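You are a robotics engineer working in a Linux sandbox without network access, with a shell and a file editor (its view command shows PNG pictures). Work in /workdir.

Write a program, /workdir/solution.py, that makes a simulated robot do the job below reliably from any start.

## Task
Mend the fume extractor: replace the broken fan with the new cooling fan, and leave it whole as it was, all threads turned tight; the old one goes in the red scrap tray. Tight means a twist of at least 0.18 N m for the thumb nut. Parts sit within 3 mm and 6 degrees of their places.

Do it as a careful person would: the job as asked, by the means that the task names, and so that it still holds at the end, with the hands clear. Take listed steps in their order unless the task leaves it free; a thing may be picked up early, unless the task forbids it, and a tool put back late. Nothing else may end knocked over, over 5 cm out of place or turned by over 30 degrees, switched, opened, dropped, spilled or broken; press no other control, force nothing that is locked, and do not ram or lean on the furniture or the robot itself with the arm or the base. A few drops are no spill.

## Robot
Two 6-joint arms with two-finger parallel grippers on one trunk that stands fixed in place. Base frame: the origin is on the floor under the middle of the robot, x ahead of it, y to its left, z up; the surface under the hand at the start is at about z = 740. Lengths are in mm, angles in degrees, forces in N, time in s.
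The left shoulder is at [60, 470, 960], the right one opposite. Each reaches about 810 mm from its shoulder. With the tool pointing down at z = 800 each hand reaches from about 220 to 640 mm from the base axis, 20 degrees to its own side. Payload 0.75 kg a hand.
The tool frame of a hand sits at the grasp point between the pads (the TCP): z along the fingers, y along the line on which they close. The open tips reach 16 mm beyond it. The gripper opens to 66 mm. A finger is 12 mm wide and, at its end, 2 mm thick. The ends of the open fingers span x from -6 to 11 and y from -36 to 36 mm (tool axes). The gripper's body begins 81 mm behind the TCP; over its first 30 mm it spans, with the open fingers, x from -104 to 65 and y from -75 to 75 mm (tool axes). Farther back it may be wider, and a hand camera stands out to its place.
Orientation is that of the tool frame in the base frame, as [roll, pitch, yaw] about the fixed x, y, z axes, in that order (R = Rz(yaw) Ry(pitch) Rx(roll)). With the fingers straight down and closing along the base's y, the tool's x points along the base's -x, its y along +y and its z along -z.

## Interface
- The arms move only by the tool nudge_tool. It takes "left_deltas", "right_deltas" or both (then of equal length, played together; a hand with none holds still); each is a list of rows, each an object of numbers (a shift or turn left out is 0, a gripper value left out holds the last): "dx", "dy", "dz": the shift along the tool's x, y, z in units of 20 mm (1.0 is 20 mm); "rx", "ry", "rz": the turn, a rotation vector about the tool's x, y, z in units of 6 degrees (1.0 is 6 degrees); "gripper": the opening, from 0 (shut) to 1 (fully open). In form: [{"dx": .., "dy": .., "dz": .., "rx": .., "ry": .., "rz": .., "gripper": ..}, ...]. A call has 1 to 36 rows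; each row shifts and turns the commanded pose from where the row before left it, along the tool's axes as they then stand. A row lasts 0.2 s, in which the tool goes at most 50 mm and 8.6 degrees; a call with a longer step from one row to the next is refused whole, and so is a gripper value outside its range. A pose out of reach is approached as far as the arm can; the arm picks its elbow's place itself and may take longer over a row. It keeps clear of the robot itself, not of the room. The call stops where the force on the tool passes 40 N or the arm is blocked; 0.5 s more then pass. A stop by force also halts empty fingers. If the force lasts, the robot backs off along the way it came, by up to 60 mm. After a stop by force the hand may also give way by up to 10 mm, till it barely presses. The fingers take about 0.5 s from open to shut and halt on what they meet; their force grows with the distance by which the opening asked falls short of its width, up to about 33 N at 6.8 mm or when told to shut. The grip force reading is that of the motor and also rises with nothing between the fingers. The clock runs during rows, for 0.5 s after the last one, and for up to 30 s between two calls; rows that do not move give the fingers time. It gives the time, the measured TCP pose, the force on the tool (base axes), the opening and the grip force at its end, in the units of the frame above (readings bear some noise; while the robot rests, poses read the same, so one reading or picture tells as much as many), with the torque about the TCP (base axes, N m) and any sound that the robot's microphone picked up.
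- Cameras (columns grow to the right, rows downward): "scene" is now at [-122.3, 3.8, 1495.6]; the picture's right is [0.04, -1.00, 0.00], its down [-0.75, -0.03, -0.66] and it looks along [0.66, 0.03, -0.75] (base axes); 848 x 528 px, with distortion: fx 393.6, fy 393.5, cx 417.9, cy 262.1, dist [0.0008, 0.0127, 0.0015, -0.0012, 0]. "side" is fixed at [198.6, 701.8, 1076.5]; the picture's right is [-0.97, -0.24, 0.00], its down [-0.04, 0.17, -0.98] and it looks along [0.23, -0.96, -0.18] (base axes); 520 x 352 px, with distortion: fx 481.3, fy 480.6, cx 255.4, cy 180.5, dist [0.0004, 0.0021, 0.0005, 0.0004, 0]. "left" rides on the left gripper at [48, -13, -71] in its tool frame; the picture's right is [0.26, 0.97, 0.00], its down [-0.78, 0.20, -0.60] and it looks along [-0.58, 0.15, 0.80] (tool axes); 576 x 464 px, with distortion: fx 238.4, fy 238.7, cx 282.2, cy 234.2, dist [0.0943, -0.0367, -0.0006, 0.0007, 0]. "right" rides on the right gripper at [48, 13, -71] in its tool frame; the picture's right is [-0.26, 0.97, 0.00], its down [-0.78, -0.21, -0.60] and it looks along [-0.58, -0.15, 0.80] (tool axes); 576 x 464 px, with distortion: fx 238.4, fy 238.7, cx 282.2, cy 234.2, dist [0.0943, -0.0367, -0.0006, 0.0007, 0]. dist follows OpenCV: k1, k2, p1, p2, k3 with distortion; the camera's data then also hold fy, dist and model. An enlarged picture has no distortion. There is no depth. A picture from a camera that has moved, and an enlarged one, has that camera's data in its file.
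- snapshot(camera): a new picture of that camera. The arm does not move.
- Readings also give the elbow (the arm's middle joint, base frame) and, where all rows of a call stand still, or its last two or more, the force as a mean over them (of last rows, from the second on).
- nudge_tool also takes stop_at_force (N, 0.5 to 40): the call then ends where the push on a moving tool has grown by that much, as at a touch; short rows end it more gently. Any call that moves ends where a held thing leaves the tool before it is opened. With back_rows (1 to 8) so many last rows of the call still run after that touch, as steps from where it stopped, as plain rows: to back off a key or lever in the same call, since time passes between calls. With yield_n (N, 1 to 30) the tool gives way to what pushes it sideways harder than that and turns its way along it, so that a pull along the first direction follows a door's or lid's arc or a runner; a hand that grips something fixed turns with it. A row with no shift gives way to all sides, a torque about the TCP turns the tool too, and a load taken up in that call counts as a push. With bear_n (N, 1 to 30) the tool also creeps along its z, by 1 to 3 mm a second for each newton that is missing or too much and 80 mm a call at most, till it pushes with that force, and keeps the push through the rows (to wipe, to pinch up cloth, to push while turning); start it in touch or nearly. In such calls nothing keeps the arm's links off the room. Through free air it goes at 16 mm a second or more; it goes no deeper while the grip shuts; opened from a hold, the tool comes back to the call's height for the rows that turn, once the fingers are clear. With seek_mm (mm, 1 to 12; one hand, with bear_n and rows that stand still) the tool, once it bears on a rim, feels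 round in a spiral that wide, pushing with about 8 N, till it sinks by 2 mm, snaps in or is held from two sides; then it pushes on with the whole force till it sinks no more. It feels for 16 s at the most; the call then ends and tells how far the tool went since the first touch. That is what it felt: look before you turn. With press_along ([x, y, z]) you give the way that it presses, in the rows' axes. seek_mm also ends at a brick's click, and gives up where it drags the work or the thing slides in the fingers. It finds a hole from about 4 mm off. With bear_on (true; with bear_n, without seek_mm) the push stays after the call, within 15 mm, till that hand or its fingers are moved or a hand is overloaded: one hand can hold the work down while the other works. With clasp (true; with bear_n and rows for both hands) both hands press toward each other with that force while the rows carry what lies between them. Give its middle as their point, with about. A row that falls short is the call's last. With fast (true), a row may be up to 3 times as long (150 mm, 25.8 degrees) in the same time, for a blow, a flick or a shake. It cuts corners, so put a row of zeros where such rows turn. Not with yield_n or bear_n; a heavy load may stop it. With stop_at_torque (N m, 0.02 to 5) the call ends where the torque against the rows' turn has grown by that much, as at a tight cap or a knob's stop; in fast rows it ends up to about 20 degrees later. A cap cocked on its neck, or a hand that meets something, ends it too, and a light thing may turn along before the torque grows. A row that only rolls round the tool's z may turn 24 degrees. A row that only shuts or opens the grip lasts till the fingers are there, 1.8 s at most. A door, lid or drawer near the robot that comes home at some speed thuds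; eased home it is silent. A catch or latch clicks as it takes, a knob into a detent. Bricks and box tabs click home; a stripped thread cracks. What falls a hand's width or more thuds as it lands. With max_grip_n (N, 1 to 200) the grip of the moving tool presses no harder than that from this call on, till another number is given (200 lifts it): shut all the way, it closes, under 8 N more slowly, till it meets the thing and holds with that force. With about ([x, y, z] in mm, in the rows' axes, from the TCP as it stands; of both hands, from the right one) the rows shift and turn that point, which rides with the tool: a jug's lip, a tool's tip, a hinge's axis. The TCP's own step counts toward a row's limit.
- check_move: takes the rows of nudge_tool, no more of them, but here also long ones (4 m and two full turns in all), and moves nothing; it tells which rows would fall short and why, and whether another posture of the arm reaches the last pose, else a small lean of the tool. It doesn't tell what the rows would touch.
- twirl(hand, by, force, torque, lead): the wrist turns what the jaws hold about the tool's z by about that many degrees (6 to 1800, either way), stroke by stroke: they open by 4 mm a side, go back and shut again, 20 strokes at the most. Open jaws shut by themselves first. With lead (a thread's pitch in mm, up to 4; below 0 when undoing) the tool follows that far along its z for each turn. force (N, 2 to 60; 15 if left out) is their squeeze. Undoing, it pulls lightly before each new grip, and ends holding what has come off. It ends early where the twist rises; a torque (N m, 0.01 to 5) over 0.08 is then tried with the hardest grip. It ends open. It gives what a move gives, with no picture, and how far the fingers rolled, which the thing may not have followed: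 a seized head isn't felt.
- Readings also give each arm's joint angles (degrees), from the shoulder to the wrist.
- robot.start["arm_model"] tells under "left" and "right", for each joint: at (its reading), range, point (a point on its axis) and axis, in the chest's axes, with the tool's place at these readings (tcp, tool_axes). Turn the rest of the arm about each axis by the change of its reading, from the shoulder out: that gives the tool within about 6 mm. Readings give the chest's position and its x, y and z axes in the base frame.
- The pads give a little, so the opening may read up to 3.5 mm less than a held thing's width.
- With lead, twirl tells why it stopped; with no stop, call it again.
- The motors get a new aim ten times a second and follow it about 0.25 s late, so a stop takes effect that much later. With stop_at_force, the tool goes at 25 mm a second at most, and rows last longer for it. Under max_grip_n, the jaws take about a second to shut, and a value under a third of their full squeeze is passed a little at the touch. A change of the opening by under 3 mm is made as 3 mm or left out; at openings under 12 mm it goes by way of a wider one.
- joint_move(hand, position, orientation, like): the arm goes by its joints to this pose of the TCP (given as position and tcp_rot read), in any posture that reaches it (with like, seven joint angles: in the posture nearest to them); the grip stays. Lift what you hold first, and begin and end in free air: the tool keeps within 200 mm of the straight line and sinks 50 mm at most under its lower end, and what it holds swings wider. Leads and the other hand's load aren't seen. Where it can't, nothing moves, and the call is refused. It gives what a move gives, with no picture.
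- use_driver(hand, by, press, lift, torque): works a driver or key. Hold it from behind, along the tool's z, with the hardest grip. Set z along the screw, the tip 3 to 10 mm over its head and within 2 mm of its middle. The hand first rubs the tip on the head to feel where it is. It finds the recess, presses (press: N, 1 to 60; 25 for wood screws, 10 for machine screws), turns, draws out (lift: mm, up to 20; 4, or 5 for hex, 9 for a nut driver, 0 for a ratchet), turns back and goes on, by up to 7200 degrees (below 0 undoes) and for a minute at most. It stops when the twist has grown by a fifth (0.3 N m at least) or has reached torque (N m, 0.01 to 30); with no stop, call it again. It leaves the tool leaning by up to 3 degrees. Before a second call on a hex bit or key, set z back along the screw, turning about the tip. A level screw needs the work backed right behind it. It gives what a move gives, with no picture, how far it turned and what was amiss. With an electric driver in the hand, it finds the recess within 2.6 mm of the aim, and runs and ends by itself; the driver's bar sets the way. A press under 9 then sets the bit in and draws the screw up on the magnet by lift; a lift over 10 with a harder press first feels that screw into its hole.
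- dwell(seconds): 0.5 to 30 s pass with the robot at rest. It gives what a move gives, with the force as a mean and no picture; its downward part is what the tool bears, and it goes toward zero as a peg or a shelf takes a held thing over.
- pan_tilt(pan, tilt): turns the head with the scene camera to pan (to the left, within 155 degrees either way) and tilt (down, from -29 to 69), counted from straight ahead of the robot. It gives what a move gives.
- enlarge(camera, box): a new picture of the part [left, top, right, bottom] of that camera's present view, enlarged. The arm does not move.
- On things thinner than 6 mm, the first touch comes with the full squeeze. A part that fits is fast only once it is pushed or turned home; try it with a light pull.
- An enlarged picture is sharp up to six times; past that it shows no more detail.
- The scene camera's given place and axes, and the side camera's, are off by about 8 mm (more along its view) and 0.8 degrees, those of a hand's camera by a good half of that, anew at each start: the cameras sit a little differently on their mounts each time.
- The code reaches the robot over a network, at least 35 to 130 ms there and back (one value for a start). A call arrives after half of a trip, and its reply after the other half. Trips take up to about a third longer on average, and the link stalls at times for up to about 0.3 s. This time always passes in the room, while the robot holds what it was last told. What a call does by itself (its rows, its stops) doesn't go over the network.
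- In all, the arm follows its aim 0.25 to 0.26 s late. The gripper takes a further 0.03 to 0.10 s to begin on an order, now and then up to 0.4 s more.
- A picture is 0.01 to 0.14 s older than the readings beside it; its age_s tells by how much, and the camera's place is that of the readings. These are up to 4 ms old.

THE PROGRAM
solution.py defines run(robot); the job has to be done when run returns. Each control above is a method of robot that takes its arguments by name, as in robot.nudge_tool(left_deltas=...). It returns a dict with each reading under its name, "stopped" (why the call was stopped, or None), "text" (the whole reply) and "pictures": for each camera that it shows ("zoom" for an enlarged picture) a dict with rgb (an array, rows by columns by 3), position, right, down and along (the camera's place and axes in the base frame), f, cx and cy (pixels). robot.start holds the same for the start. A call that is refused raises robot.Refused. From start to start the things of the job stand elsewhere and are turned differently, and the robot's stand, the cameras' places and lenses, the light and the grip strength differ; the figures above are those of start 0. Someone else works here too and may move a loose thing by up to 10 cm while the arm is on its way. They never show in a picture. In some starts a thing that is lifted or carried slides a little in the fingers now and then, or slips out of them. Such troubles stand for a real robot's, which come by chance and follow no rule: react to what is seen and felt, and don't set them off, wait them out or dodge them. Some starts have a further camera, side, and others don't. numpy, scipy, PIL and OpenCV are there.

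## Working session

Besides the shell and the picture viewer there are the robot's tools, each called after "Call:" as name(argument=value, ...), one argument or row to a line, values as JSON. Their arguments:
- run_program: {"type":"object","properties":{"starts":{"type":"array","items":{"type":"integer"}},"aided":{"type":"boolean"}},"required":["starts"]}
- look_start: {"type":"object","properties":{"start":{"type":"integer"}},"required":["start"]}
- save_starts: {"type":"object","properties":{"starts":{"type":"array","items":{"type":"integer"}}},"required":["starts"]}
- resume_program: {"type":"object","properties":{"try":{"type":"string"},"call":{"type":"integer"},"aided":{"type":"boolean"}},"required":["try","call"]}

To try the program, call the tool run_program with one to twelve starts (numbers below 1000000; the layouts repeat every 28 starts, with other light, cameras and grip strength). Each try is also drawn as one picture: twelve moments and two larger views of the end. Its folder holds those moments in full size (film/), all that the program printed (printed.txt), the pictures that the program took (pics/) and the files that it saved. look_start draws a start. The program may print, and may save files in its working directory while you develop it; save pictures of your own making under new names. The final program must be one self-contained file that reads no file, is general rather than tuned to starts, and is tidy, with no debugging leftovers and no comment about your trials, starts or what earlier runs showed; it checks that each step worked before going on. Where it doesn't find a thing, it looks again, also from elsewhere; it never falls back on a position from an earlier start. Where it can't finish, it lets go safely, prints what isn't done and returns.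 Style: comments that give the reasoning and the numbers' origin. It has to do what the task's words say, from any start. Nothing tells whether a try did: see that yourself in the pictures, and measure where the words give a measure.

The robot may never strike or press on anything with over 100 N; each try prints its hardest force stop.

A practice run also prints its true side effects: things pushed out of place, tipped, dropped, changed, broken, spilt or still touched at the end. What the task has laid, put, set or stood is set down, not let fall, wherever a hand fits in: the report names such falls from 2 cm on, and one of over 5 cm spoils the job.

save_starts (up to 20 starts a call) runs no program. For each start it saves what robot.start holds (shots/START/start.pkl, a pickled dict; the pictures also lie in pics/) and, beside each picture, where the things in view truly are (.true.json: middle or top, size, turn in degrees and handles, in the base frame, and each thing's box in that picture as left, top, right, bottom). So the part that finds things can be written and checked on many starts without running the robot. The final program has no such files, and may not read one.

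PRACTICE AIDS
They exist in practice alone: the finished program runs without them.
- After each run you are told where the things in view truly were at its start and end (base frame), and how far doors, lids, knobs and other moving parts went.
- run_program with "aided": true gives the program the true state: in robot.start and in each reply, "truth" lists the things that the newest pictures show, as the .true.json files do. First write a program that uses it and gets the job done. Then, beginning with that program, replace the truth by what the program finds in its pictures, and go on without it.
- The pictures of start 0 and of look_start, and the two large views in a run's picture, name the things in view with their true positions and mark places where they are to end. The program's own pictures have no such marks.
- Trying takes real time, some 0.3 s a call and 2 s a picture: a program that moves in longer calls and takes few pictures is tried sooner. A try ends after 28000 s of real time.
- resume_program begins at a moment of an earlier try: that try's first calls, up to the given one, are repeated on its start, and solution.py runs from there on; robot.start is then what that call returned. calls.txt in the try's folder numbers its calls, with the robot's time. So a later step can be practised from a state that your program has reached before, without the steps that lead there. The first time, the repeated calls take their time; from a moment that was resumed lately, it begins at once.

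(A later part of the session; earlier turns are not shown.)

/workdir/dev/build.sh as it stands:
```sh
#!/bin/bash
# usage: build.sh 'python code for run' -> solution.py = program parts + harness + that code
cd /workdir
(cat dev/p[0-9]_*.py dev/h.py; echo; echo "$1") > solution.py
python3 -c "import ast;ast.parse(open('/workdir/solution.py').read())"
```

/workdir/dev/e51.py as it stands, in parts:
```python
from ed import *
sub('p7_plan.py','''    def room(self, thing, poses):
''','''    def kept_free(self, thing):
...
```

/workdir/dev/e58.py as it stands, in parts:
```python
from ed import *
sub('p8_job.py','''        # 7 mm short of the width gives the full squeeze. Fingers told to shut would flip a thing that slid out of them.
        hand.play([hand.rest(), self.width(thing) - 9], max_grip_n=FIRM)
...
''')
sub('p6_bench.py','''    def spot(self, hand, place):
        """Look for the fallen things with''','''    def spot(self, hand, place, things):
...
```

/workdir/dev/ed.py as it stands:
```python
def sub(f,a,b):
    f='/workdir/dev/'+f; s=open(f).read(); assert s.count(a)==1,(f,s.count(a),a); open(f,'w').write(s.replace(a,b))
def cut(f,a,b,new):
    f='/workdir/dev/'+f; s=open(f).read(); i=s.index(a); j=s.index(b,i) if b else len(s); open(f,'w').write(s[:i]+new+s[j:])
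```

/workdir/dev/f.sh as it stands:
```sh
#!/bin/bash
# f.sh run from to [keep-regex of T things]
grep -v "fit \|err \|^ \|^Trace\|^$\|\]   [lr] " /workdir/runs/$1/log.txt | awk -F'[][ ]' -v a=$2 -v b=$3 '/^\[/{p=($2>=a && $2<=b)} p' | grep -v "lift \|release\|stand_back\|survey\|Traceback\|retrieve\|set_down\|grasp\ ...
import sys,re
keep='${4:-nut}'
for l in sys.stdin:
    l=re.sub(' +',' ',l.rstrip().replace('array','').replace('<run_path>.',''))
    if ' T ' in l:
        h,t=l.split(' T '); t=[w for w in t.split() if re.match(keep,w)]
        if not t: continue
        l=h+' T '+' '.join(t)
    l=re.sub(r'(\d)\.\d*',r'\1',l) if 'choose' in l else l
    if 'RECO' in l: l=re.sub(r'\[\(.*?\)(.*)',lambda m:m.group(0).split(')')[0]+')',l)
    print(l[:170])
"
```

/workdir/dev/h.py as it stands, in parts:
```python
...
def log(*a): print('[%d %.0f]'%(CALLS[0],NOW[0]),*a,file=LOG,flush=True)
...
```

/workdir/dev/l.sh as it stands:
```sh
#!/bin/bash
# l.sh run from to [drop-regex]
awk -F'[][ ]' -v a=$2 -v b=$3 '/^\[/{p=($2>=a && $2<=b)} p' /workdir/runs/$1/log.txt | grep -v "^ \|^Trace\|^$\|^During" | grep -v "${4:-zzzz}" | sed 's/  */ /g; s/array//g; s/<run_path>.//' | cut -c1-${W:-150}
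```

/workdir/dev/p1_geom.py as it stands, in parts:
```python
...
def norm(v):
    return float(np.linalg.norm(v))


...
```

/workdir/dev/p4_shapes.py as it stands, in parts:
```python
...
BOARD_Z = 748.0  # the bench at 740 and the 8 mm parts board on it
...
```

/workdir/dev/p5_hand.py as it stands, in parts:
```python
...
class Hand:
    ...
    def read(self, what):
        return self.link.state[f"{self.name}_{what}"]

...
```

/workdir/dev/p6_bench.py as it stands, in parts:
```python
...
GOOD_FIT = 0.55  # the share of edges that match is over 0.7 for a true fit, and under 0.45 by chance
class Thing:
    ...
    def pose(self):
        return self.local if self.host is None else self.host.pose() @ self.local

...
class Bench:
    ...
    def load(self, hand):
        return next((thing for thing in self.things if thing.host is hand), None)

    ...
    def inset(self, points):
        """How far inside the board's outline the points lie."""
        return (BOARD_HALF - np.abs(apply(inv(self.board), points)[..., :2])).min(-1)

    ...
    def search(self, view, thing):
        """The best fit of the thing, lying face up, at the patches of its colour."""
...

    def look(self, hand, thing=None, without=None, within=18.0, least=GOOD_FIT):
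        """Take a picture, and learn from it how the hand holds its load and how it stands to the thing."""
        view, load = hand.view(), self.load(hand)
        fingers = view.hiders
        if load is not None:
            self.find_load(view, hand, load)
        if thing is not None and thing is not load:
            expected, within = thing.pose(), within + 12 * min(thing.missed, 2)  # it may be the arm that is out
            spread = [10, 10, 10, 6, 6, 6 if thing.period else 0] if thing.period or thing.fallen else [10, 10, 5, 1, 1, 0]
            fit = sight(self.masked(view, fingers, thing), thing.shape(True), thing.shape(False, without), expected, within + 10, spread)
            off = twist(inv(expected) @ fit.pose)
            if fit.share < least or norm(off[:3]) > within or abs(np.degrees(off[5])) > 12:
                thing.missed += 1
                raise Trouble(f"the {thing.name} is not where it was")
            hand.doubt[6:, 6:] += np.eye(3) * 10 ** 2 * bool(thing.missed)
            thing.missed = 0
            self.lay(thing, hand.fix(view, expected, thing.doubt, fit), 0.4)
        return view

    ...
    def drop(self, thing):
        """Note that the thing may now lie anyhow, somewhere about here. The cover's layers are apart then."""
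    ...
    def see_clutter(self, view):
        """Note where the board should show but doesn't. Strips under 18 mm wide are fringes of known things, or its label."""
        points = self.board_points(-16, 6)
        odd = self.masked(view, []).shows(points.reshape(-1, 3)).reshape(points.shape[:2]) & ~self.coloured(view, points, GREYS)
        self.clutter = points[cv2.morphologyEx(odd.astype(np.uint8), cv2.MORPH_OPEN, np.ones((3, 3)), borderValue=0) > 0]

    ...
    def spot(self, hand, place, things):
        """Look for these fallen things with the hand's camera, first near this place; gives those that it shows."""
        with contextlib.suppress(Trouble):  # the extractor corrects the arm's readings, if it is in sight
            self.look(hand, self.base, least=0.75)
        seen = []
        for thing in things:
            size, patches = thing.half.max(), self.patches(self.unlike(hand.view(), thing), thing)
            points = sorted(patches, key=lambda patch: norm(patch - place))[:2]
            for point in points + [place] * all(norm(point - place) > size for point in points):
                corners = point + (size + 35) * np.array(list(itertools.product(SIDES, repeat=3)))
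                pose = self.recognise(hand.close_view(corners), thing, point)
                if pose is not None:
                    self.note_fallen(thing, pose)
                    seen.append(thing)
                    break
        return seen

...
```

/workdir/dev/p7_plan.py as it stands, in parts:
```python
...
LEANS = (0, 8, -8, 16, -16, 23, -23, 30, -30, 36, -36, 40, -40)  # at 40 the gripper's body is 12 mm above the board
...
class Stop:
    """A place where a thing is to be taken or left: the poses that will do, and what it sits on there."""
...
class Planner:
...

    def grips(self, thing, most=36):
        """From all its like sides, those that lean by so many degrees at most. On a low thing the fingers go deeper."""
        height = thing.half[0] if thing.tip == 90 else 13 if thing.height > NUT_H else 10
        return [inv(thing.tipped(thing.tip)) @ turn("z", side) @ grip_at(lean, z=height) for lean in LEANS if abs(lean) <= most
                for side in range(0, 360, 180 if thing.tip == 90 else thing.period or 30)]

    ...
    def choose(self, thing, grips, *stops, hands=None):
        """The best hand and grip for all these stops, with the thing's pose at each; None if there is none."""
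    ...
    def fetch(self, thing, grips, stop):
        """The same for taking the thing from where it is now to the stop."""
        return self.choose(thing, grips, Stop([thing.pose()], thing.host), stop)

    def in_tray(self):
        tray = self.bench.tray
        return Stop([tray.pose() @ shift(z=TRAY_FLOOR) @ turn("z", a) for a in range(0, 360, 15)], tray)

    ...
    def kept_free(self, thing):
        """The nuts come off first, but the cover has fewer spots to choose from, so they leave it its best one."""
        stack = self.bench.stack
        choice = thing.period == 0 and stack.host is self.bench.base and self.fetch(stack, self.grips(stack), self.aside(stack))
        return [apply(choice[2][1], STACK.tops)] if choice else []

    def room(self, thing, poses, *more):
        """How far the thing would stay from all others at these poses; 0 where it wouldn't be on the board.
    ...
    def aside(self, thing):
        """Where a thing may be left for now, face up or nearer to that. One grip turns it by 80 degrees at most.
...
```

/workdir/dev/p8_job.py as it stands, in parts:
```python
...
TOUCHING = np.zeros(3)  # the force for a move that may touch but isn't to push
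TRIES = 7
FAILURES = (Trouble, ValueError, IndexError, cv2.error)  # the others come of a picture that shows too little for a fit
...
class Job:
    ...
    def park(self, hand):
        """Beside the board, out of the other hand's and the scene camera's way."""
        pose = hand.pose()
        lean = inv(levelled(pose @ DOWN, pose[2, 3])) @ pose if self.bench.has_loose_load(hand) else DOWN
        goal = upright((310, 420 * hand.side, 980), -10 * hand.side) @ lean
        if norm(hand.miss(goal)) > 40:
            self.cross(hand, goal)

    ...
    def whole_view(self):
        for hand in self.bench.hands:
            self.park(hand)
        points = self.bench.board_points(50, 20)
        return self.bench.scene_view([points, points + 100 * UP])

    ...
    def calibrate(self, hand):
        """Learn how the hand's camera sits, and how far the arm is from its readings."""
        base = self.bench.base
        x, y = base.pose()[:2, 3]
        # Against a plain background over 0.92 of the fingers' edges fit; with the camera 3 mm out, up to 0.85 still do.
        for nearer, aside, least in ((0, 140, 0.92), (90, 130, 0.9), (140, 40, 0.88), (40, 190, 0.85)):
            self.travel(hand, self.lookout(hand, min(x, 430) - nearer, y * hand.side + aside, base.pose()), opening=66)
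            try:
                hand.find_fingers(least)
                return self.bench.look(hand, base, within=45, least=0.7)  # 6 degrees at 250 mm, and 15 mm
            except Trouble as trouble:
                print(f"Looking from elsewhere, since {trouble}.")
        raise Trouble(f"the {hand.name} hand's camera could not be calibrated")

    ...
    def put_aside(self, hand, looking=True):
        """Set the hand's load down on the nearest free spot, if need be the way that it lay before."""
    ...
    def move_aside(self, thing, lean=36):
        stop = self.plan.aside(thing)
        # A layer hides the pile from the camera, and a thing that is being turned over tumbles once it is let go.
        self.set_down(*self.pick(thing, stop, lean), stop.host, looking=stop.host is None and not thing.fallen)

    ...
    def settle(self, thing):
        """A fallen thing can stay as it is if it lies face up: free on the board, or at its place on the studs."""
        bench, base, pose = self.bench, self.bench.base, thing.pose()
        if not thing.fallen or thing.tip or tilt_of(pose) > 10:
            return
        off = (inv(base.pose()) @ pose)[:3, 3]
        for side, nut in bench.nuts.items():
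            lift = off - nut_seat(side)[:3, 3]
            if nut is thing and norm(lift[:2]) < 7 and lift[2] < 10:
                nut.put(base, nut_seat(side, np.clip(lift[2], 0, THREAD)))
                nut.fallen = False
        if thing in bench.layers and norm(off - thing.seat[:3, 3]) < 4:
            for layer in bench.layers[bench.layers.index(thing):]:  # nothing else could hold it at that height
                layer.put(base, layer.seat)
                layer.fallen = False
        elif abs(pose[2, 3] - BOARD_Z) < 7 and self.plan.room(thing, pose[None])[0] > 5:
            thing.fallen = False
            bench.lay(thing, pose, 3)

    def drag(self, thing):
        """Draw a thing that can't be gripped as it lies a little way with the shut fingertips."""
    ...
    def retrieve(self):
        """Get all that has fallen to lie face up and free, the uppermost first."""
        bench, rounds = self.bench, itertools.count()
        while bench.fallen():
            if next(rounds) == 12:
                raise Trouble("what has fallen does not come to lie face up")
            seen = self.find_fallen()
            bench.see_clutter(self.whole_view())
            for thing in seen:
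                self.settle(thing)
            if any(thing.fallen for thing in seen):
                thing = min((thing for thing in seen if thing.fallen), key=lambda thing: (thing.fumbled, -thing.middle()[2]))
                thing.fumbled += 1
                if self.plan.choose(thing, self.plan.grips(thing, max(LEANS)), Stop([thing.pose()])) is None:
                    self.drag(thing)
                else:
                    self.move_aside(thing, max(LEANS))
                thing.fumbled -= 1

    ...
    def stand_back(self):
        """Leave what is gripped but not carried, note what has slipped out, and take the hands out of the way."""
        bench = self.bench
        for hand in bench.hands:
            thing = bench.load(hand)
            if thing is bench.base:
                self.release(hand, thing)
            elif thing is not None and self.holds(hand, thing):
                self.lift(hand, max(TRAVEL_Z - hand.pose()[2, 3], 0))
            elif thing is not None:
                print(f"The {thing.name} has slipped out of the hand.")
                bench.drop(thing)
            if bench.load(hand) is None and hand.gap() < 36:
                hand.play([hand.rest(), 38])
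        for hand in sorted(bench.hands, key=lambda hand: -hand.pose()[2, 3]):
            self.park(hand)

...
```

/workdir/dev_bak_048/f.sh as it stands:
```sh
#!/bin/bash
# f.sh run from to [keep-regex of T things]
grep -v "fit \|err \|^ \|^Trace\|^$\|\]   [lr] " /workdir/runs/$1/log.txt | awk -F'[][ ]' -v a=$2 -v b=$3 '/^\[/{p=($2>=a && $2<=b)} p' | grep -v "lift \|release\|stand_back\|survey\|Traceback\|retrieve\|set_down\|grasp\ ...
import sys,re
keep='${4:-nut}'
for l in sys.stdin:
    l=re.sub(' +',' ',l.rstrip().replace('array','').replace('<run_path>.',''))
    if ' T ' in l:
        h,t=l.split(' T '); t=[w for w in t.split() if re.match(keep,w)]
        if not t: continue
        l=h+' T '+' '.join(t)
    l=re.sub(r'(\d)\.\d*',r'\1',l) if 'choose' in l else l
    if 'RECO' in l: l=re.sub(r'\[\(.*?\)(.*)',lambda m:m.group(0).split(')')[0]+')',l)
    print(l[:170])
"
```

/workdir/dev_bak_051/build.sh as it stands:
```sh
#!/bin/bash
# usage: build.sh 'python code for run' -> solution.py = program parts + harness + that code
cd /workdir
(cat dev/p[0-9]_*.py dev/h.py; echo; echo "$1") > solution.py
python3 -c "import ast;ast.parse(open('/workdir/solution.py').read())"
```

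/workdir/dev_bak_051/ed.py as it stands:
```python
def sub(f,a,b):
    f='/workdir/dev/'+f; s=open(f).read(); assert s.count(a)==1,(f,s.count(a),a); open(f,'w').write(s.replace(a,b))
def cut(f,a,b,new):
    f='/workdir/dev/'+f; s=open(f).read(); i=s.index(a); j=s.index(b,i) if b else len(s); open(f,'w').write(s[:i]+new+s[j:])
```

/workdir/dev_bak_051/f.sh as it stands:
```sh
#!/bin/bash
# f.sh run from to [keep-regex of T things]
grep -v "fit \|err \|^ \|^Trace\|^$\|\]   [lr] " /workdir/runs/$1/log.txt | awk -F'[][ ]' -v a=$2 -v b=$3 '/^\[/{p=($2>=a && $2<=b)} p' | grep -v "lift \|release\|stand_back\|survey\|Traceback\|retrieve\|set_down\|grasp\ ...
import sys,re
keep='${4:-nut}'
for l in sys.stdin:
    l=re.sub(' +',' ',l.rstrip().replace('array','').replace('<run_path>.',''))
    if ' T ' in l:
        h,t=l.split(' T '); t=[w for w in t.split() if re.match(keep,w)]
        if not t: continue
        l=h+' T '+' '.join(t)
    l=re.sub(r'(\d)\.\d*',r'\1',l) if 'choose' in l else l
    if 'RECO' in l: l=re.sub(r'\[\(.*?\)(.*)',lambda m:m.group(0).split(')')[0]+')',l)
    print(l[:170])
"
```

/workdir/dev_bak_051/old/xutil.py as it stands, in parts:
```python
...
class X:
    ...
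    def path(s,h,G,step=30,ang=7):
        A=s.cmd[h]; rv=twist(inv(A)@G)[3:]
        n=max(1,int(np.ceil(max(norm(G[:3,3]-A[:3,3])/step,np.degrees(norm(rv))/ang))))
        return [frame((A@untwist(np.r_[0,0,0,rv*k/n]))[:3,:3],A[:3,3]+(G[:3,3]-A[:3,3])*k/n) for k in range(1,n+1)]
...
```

View /workdir/pics/a.png

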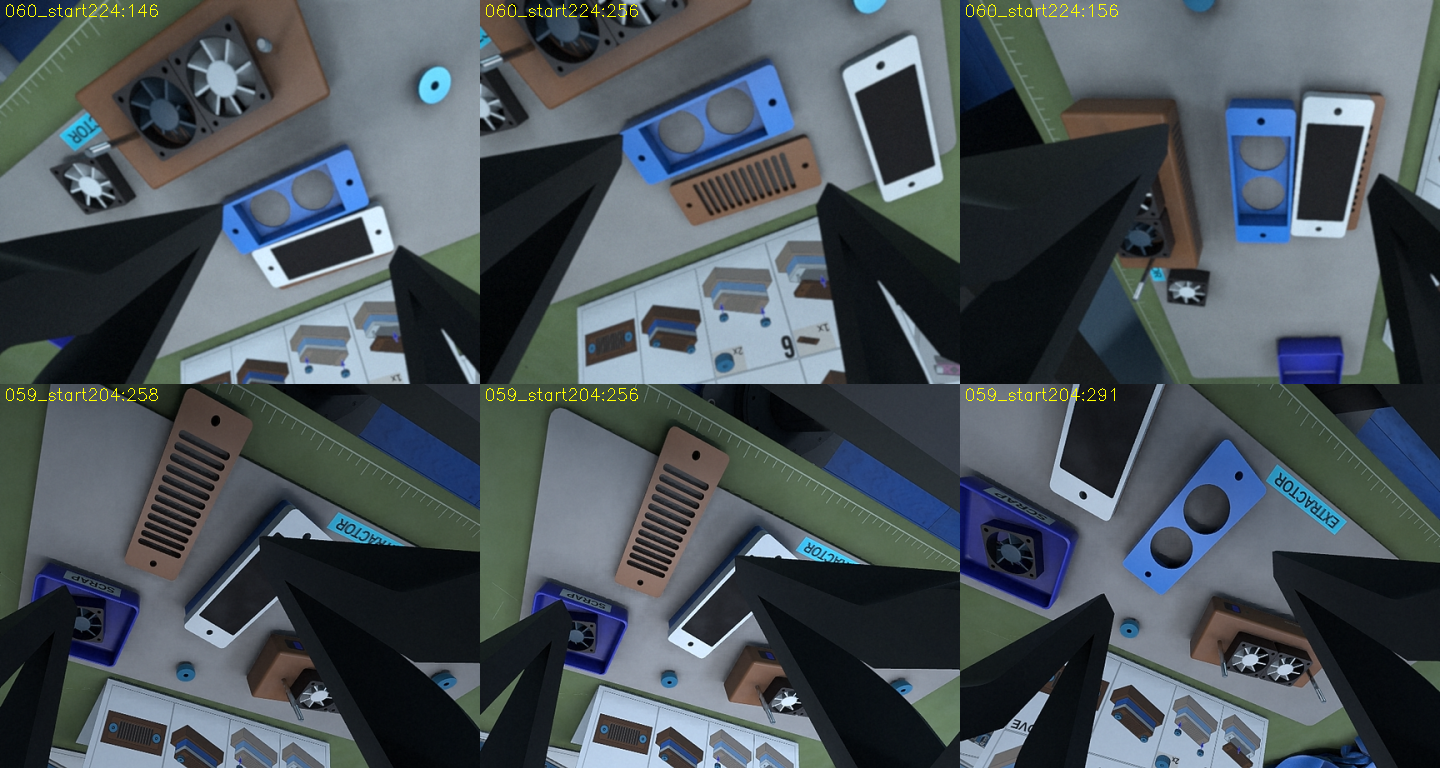

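```bash
cd /workdir/dev; cat > t46.py <<'EOF'
import glob,re,os,numpy as np
rows=[]
for d in sorted(glob.glob('/workdir/runs/*_start*')):
    if int(os.path.basename(d)[:3])<49 or not os.path.exists(d+'/log.txt'): continue
    L=open(d+'/log.txt').read().split('\n'); step=0
    for i,l in enumerate(L):
        m=re.search(r'STEP (\d+)',l)
        if m: step=int(m.group(1))
        m=re.search(r'\[(\d+) \d+\]\s+fit look (.*) (\d\.\d\d) (\d+) \[(.*)\]',l)
        if m and ' err ' in L[i+1] and step>0:
            v=np.array(m.group(5).split(),float); rows.append((os.path.basename(d),int(m.group(1)),step,m.group(2),float(m.group(3)),int(m.group(4)),np.linalg.norm(v[:3]),np.hypot(v[3],v[4]),abs(v[5])))
import collections
for name in set(r[3] for r in rows):
    R=[r for r in rows if r[3]==name]; A=np.array([r[4:] for r in R])
    print(name,len(R),'share',np.percentile(A[:,0],[0,1,10]).round(2),'count',np.percentile(A[:,1],[0,1,10]).round(),'shift',np.percentile(A[:,2],[90,99,100]).round(1),'tilt',np.percentile(A[:,3],[90,99,100]).round(1),'yaw',np.percentile(A[:,4],[90,99,100]).round(1))
for r in sorted(rows,key=lambda r:-r[7])[:14]: print(r[:6],np.round(r[6:],1))
print()
for r in sorted([r for r in rows if r[3]=='extractor'],key=lambda r:r[5])[:8]: print(r[:6],np.round(r[6:],1))
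EOF
python3 t46.py; ./f.sh 060_start225 243 440 'shroud' | grep -v "rel \|load \|False" | cut -c1-150 | awk '!/ T /|| !s++%4' | head -60
```

```text
shroud 37 share [0.87 0.88 0.93] count [15. 15. 31.] shift [ 4.2 10.5 12.8] tilt [0.7 4.  5.7] yaw [0.3 2.9 4.3]
scrap tray 84 share [0.64 0.64 0.68] count [16. 19. 29.] shift [ 7.8 10.4 10.5] tilt [ 2.7  7.9 10.5] yaw [0.8 1.8 2.6]
filter 68 share [0.56 0.58 0.78] count [ 55.  58. 129.] shift [ 3.6 11.  11. ] tilt [0.7 6.9 9.7] yaw [0.3 1.6 2.1]
cover 146 share [0.89 0.89 0.99] count [306. 307. 336.] shift [2.1 5.3 8. ] tilt [0.6 0.9 1. ] yaw [0.2 0.8 0.8]
extractor 2812 share [0.68 0.75 0.84] count [ 12.  58. 163.] shift [ 2.8  7.9 17.6] tilt [ 0.7  1.7 12.2] yaw [0.8 2.5 5.1]
new fan 102 share [0.75 0.76 0.81] count [127. 128. 139.] shift [6.8 9.1 9.4] tilt [1.  2.1 2.5] yaw [0.5 1.2 5. ]
thumb nut 198 share [0.68 0.74 0.85] count [45. 49. 56.] shift [ 3.   8.4 15.6] tilt [1.5 4.  5.7] yaw [0.5 1.8 2.3]
broken fan 9 share [0.85 0.85 0.87] count [150. 150. 150.] shift [4.  5.5 5.7] tilt [0.9 0.9 0.9] yaw [0.7 1.2 1.2]
grille 97 share [0.73 0.84 0.98] count [ 28.  32. 166.] shift [ 2.7 16.1 16.3] tilt [0.7 2.1 2.9] yaw [0.3 4.3 5.5]
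('060_start224', 292, 4, 'extractor', 0.79, 50) [ 4.6 12.2  0.4]
('049_start101', 160, 6, 'scrap tray', 0.83, 30) [10.5 10.5  0.3]
('050_start7', 311, 4, 'filter', 0.64, 55) [4.1 9.7 0.6]
('058_start214', 199, 6, 'scrap tray', 0.73, 16) [7.9 7.4 0.9]
('050_start9', 147, 6, 'scrap tray', 0.85, 45) [6.4 5.8 0.4]
('050_start8', 165, 6, 'scrap tray', 0.79, 41) [5.  5.8 0.5]
('058_start207', 291, 9, 'thumb nut', 0.92, 61) [1.5 5.7 0.6]
('050_start10', 281, 4, 'shroud', 0.92, 34) [12.8  5.7  4.3]
('058_start204', 289, 8, 'filter', 0.6, 104) [11.   5.6  0.2]
('050_start7', 243, 4, 'extractor', 0.76, 130) [5.8 5.3 0.3]
('057_start205', 255, 9, 'thumb nut', 0.89, 59) [15.6  4.9  1.8]
('050_start7', 308, 4, 'filter', 0.75, 59) [10.9  4.3  2.1]
('057_start205', 398, 10, 'thumb nut', 0.91, 60) [14.4  4.   0.8]
('049_start100', 213, 6, 'scrap tray', 0.78, 31) [3.6 3.9 0.6]

('055_start205', 172, 4, 'extractor', 0.92, 12) [3.  0.4 0.4]
('055_start205', 154, 4, 'extractor', 0.88, 15) [5.3 0.8 0.3]
('055_start205', 203, 4, 'extractor', 1.0, 15) [2.5 0.7 1.6]
('050_start8', 411, 8, 'extractor', 0.85, 23) [1.2 0.3 0.6]
('050_start8', 277, 8, 'extractor', 0.83, 24) [4.2 0.8 0.1]
('050_start1', 361, 8, 'extractor', 0.87, 26) [1.2 1.8 0.8]
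('050_start1', 262, 8, 'extractor', 0.79, 27) [4.1 0.3 0.6]
('050_start9', 532, 8, 'extractor', 1.0, 28) [1.4 1.4 0.2]
Trouble: sabotage
[250 445] T shroud[346,-219,760]/-88/0
[250 445] RECO grille [ 341.6 -219.6 755. ] [ 333. -217.2 789.8 -88.6 1. ] [(353, 1.0, 0, 784)
[259 528] choose grille ('right', 'lean 0', [([ 333 , -217, 784, 91])])
[259 528] choose grille ('right', 'lean 36', [([ 333 , -217, 784, 91]), ([503, -6, 748 , -88])])
[285 572] RECO grille [497.3 -0.5 755. ] [504.8 -5.8 765.3 90.8 1.1] [(377, 1.0, 1, 760)
[295 656] choose grille ('left', 'lean -36', [([504, -5, 760, -89])])
[295 656] choose grille ('left', 'lean -36', [([504, -5, 760, -89]), ([522, 34 , 748 , -88])])
[321 697] RECO grille [524.9 24.1 755. ] [527.9 29.5 766.5 91.1 0.8] [(332, 0.88, 0, 761)
[328 750] choose grille ('left', 'lean -36', [([527, 29, 761, 91])])
[328 750] choose grille ('left', 'lean 36', [([527, 29, 761, 91]), ([ 500, 153, 748 , -148])])
[355 796] RECO grille [494. 167.5 755. ] [504.1 151. 754. 31.3 1.2] [(365, 0.97, 1, 748)
[371 861] RECO shroud [ 326. -239.9 764.8] [ 329.8 -217.8 758.7 -88.7 0.7] [(185, 1.0, 0, 746)
[385 998] choose shroud ('right', 'lean 0', [([ 330 , -217, 746, -88])])
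[385 998] choose shroud None
[385 998] choose shroud None
[385 998] choose shroud None
Trouble: no hand can bring the shroud to its place
[393 1004] RECO shroud [ 326. -235.9 764.8] [ 331.4 -215.8 759.1 91.5 0.9] [(185, 1.0, 0, 747)
[406 1133] choose shroud ('right', 'lean 0', [([ 331, -215, 747, -88])])
[406 1133] choose shroud None
[406 1133] choose shroud None
[406 1133] choose shroud None
Trouble: no hand can bring the shroud to its place
[414 1139] RECO shroud [ 326. -239.9 764.8] [ 331.6 -215.8 759.5 91.5 0.8] [(185, 1.0, 0, 747)
[427 1270] choose shroud ('right', 'lean 0', [([ 331, -215, 747, -88])])
[427 1270] choose shroud None
[427 1270] choose shroud None
[427 1270] choose shroud None
Trouble: no hand can bring the shroud to its place
[432 1275] RECO filter [442.5 -61.6 757.1] [504.6 -5.9 756.3 90.5 0.7] [(210, 1.0, 0, 749)
[434 1275] RECO shroud [ 345.8 -227.5 764.8] [ 331.2 -216. 759.6 -88.5 0.6] [(185, 1.0, 0, 747)
[436 1313] put_on_studs shroud
[436 1313] choose shroud ('right', 'lean 0', [([ 331, -215, 748 , -88]), ([382, -22, 788 , 108])])
```

```bash
cd /workdir/dev; python3 - <<'EOF'
import glob,re,os,numpy as np
A=[];B=[]
for d in sorted(glob.glob('/workdir/runs/*_start*')):
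    if int(os.path.basename(d)[:3])<39 or not os.path.exists(d+'/log.txt'): continue
    L=open(d+'/log.txt').read().split('\n')
    for i,l in enumerate(L):
        m=re.search(r'fit look extractor (\d\.\d\d) (\d+) \[(.*)\]',l)
        if m and 'fingers' in L[i-1]: A.append((float(m.group(1)),int(m.group(2))))
        if m and any('RECO' in x for x in L[i+1:i+4]): v=np.array(m.group(3).split(),float); B.append((float(m.group(1)),int(m.group(2)),round(np.hypot(v[3],v[4]),1)))
A=np.array(A); print(len(A),np.percentile(A,[0,1,5,50],axis=0)); print(sorted([b for b in B if b[0]>=0.7],key=lambda b:b[1])[:60])
EOF
./f.sh 060_start219 236 300 'shroud|filter|grille' | grep -v "rel \|False" | cut -c1-150 | head -30
```

```text
217 [[  0.79  510.   ]
 [  0.81  514.52 ]
 [  0.828 543.8  ]
 [  0.87  616.   ]]
[(0.92, 12, np.float64(0.4)), (0.88, 15, np.float64(4.5)), (0.75, 15, np.float64(1.2)), (0.88, 15, np.float64(0.8)), (1.0, 15, np.float64(0.7)), (0.8, 16, np.float64(0.7)), (0.7, 16, np.float64(1.8)), (1.0, 18, np.float64(0.6)), (0.75, 18, np.float64(1.5)), (0.75, 18, np.float64(3.7)), (0.95, 20, np.float64(0.7)), (0.82, 23, np.float64(4.0)), (0.85, 23, np.float64(0.3)), (0.73, 24, np.float64(1.1)), (0.83, 24, np.float64(0.8)), (0.96, 26, np.float64(3.6)), (1.0, 26, np.float64(0.4)), (0.87, 26, np.float64(1.8)), (0.79, 27, np.float64(0.3)), (1.0, 28, np.float64(0.3)), (1.0, 28, np.float64(1.4)), (1.0, 28, np.float64(1.0)), (1.0, 29, np.float64(0.0)), (1.0, 29, np.float64(1.4)), (1.0, 31, np.float64(0.4)), (1.0, 33, np.float64(0.3)), (0.89, 34, np.float64(1.8)), (1.0, 34, np.float64(0.4)), (1.0, 35, np.float64(0.4)), (0.97, 35, np.float64(2.7)), (0.92, 35, np.float64(2.3)), (0.74, 37, np.float64(1.1)), (0.72, 38, np.float64(3.0)), (0.72, 38, np.float64(2.8)), (0.78, 40, np.float64(0.6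)), (0.77, 41, np.float64(11.1)), (0.7, 42, np.float64(8.3)), (0.91, 43, np.float64(1.5)), (0.73, 43, np.float64(10.4)), (0.75, 46, np.float64(10.9)), (0.82, 49, np.float64(4.5)), (0.79, 50, np.float64(12.2)), (0.9, 53, np.float64(3.2)), (0.73, 54, np.float64(6.1)), (0.78, 54, np.float64(9.1)), (0.7, 55, np.float64(0.9)), (0.79, 55, np.float64(5.9)), (1.0, 58, np.float64(3.7)), (0.95, 59, np.float64(0.4)), (0.88, 60, np.float64(3.3)), (0.75, 60, np.float64(7.0)), (0.93, 65, np.float64(1.4)), (0.97, 65, np.float64(1.2)), (0.92, 65, np.float64(2.4)), (0.96, 65, np.float64(4.3)), (0.93, 65, np.float64(2.7)), (0.96, 66, np.float64(5.9)), (0.93, 66, np.float64(1.4)), (0.78, 66, np.float64(4.9)), (0.79, 67, np.float64(3.4))]
Trouble: sabotage
[243 450] choose cover ('right', 'lean -8', [([ 384, -275, 748 , -120])])
[268 506] put_on_studs cover
[268 506] choose cover ('right', 'lean -8', [([ 366, -296, 748 , -123]), ([379, -5 , 788 , 115])])
Trouble: the cover is not where it was
[277 517] T shroud[376,3,800]/-64/0 filter[313,8,800]/-112/43 grille[381,-255,753]/57/0
[277 517] RECO grille [ 366.4 -249.3 755. ] [ 386.4 -263.2 752.9 56.7 0.9] [(350, 0.99, 0, 747)
[286 598] choose grille ('right', 'lean 0', [([ 386, -263, 747, -123])])
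[286 598] choose grille ('right', 'lean 0', [([ 386, -263, 747, -123]), ([ 505, -157, 748 , 179])])
[297 614] load [ 2.5 -0.1 18.1] tilt 0
[297 614] T grille[382,-255,819]/57/0
```

```bash
cd /workdir/dev; ./l.sh 060_start219 233 272 " err \|rel " | cut -c1-140 | head -50
```

```text
[233 432] l 12 [350.4 276.4 911.4] F [-4.4 2.2 -0.1] Tz -0.01 gap 38.4 
[235 432] fit watch_cover extractor 0.84 319 [ 1. -0.3 -0.6 -0.1 0.3 0.7]
[235 432] fit watch_cover cover 0.91 162 [ 2.8 2.2 2.5 -0.3 -0.4 -0. ]
[235 432] fit watch_cover extractor 0.65 328 [ 1.3 5.1 -0.8 -0.6 -0.2 0.1]
[235 432] fit watch_cover cover 0.61 259 [ 3. 1.4 0.8 -0.3 0. -0.2]
[235 432] T shroud[374,5,875]/-65/0 filter[374,4,893]/-65/0 grille[374,4,905]/-65/0
[235 432] land right
[235 432] SABOTAGE cover place
[236 436] r 2 [377. -1. 870.9] F [-5.3 -6.5 -0.8] Tz 0.01 gap 57.0 grip 27 
[237 438] r 7 [66, 49] [378.3 -0.4 869.5] F [-2.2 -2.3 1.2] Tz -0.04 gap 55.0 grip 32 
[238 439] Traceback (most recent call last):
Trouble: sabotage
[238 439] stand_back
[238 439] lift right
[239 441] r 8 [378. -1.7 899.3] F [ 0.3 0.4 -4. ] Tz 0.0 gap 55.0 grip 33 
[240 444] l 12 [310.7 426.9 976.8] F [ 3.2 -0.3 -0.5] Tz -0.01 gap 38.4 
[241 450] r 24 [ 304.7 -412.2 979.4] F [4.9 2.3 0.1] Tz 0.01 gap 55.0 grip 32 
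[242 450] fit find_load cover 0.19 61 [ 2.8 3.9 -1. -0.6 -1.2 -5.1]
[242 450] fit find_load cover 0.19 61 [ 1.5 5.3 4.3 1.5 0.1 -4.5]
[242 450] fit find_load cover 0.25 83 [ 1.4 -0. 0. -2.1 -3.5 -3.6]
[242 450] fit find_load cover 0.28 95 [ -3.1 -3.3 -10.7 0.8 -0.5 -2.8]
[242 450] fit find_load cover 0.29 99 [-3.3 -2.8 -2.9 1.2 -0.6 -2.7]
[242 450] fit find_load cover 0.31 106 [-0.9 0.6 3.9 5.8 -2.8 -3.6]
[242 450] fit find_load cover 0.20 67 [ 4.1 4.9 -4.2 1.3 -1.6 -1.7]
[242 450] fit find_load cover 0.20 61 [ 2.5 6.3 0.6 3.2 -3.1 -4. ]
[242 450] fit find_load cover 0.21 69 [-2.9 1.1 -4.2 -3.3 -1.3 0.4]
[242 450] fit find_load cover 0.13 40 [ 0.2 0.8 -0.6 0. -1. 1.7]
[242 450] fit find_load cover 0.17 53 [-0.5 -0.4 -0.6 -2.1 0.5 -0.5]
[242 450] fit find_load cover 0.10 32 [ 1.5 0. 0.1 0.2 -0.9 0.4]
[243 450] choose cover ('right', 'lean -8', [([ 384.1, -275.6, 748. , -120.7])])
[243 450] set_down right
[244 458] r 11 [ 382.5 -257.7 898.9] F [-4.1 -4. -0.4] Tz -0.02 gap 55.0 grip 32 
[245 460] r 7 [ 380.9 -259.1 824.8] F [1.3 1.1 2. ] Tz -0.04 gap 55.0 grip 32 
[246 461] r 5 [ 382. -259.8 815.6] F [-3. -1.1 1.9] Tz -0.07 gap 55.0 grip 32 
[247 462] r 4 [ 381.4 -260. 807.1] F [-1.2 -0.1 2.3] Tz 0.02 gap 55.0 grip 32 
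[248 464] r 4 [ 382.3 -259.2 800.7] F [1.7 0.3 1. ] Tz -0.03 gap 55.0 grip 32 
[249 465] r 4 [ 381.9 -259.8 793.8] F [1.2 1. 2. ] Tz -0.07 gap 55.0 grip 32 
[250 467] r 4 [ 382. -259.1 786.8] F [1. 0.6 1.3] Tz -0.02 gap 55.0 grip 32 
[251 468] r 4 [ 381.8 -259.2 780.1] F [1.5 1.1 2.3] Tz -0.01 gap 55.0 grip 32 
[252 469] r 4 [ 381.9 -258.7 772.8] F [1.2 0.2 2.2] Tz -0.04 gap 55.0 grip 32 
[253 471] r 4 [ 381.5 -258.9 768.1] F [-1.3 -0.2 9.8] Tz -0.03 gap 54.9 grip 32 
[253 471] release right cover
[254 472] r 2 [66] [ 381. -258.7 768.4] F [ 1. 1.4 -1.2] Tz -0.04 gap 65.9 
[255 474] r 9 [ 382.1 -257.6 821.7] F [-0.3 -0.5 -3.2] Tz 0.02 gap 65.9 
[256 477] r 12 [ 306.9 -410.6 978.6] F [4.2 1.5 0.6] Tz 0.02 gap 65.9 
[256 477] survey
[257 477] fit survey extractor 0.27 175 [ 1.4 -0.5 1. -1.9 0.3 0.8]
[257 477] fit survey scrap tray 0.84 216 [-0.4 -1.3 -0.8 0.1 0.4 0.9]
[257 477] fit survey cover 0.43 203 [ -6.2 -12.9 -16.3 -0. -3.3 -3.5]
[257 477] fit survey thumb nut 0.86 57 [-0.6 1.5 -0.3 -0.1 -0.2 0. ]
```

```bash
cd /workdir/dev; cat > e59.py <<'EOF'
from ed import *
sub('p6_bench.py','''    def look(self, hand, thing=None, without=None, within=18.0, least=GOOD_FIT):
        """Take a picture, and learn from it how the hand holds its load and how it stands to the thing."""''','''    def look(self, hand, thing=None, without=None, within=18.0, clear=False):
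        """Take a picture, and learn from it how the hand holds its load and how it stands to the thing.

        clear: ask for a good view of it, since from afar a few edges may fit at a wrong tilt."""''')
sub('p6_bench.py','''            if fit.share < least or norm(off[:3]) > within or abs(np.degrees(off[5])) > 12:
''','''            poor = fit.share < 0.7 or fit.count < 150 if clear else fit.share < GOOD_FIT
            if poor or norm(off[:3]) > within or abs(np.degrees(off[5])) > 12:
''')
sub('p6_bench.py','self.look(hand, self.base, least=0.75)','self.look(hand, self.base, clear=True)')
sub('p8_job.py','within=45, least=0.7)','within=45, clear=True)')
sub('p8_job.py','TRIES = 7','TRIES = 10')
sub('p8_job.py','''        elif abs(pose[2, 3] - BOARD_Z) < 7 and self.plan.room(thing, pose[None])[0] > 5:''','''        elif abs(pose[2, 3] - BOARD_Z) < 7 and bench.inset(pose[:3, 3]) > 20 and self.plan.can_take(thing, 23):''')
sub('p8_job.py','''                if self.plan.choose(thing, self.plan.grips(thing, max(LEANS)), Stop([thing.pose()])) is None:
                    self.drag(thing)
                else:
                    self.move_aside(thing, max(LEANS))
''','''                if self.plan.can_take(thing, max(LEANS)):
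                    self.move_aside(thing, max(LEANS))
                else:
                    self.drag(thing)
''')
sub('p7_plan.py','''    def in_tray(self):''','''    def can_take(self, thing, lean):
        return self.choose(thing, self.grips(thing, lean), Stop([thing.pose()])) is not None

    def in_tray(self):''')
sub('p8_job.py','''                bench.see_clutter(self.whole_view())
                self.put_aside(hand, looking=False)
                self.park(hand)
''','''                thing = bench.load(hand)
                bench.see_clutter(self.whole_view())
                self.put_aside(hand, looking=False)
                if thing.missed:
                    bench.drop(thing)
                self.park(hand)
''')
EOF
python3 e59.py; ./build.sh 'def run(robot): run_steps(robot)'; grep -n "thing.missed\|base.missed" p*.py
```

```text
p6_bench.py:310:            expected, within = thing.pose(), within + 12 * min(thing.missed, 2)  # it may be the arm that is out
p6_bench.py:316:                thing.missed += 1
p6_bench.py:318:            hand.doubt[6:, 6:] += np.eye(3) * 10 ** 2 * bool(thing.missed)
p6_bench.py:319:            thing.missed = 0
p8_job.py:61:            thing.missed += 1
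p8_job.py:653:                if thing.missed:
p8_job.py:662:            if thing.missed > 1 and thing.local is not None and thing not in (bench.base, bench.tray):
```

```bash
cd /workdir/dev; cat > e60.py <<'EOF'
from ed import *
sub('p8_job.py','self.plan.can_take(thing, 23)','self.plan.can_take(thing)')
sub('p8_job.py','self.plan.can_take(thing, max(LEANS))','self.plan.can_take(thing)')
sub('p7_plan.py','''    def can_take(self, thing, lean):
        return self.choose(thing, self.grips(thing, lean), Stop''','''    def can_take(self, thing):
        return self.choose(thing, self.grips(thing), Stop''')
sub('p7_plan.py','def grips(self, thing, most=36):','def grips(self, thing, most=max(LEANS)):')
sub('p7_plan.py','self.fetch(stack, self.grips(stack), self.aside(stack))','self.fetch(stack, self.grips(stack, 36), self.aside(stack))')
EOF
python3 e60.py; ./build.sh 'def run(robot): run_steps(robot)'; cp -r /workdir/dev /workdir/dev_bak_060
```

```text
(no output)
```

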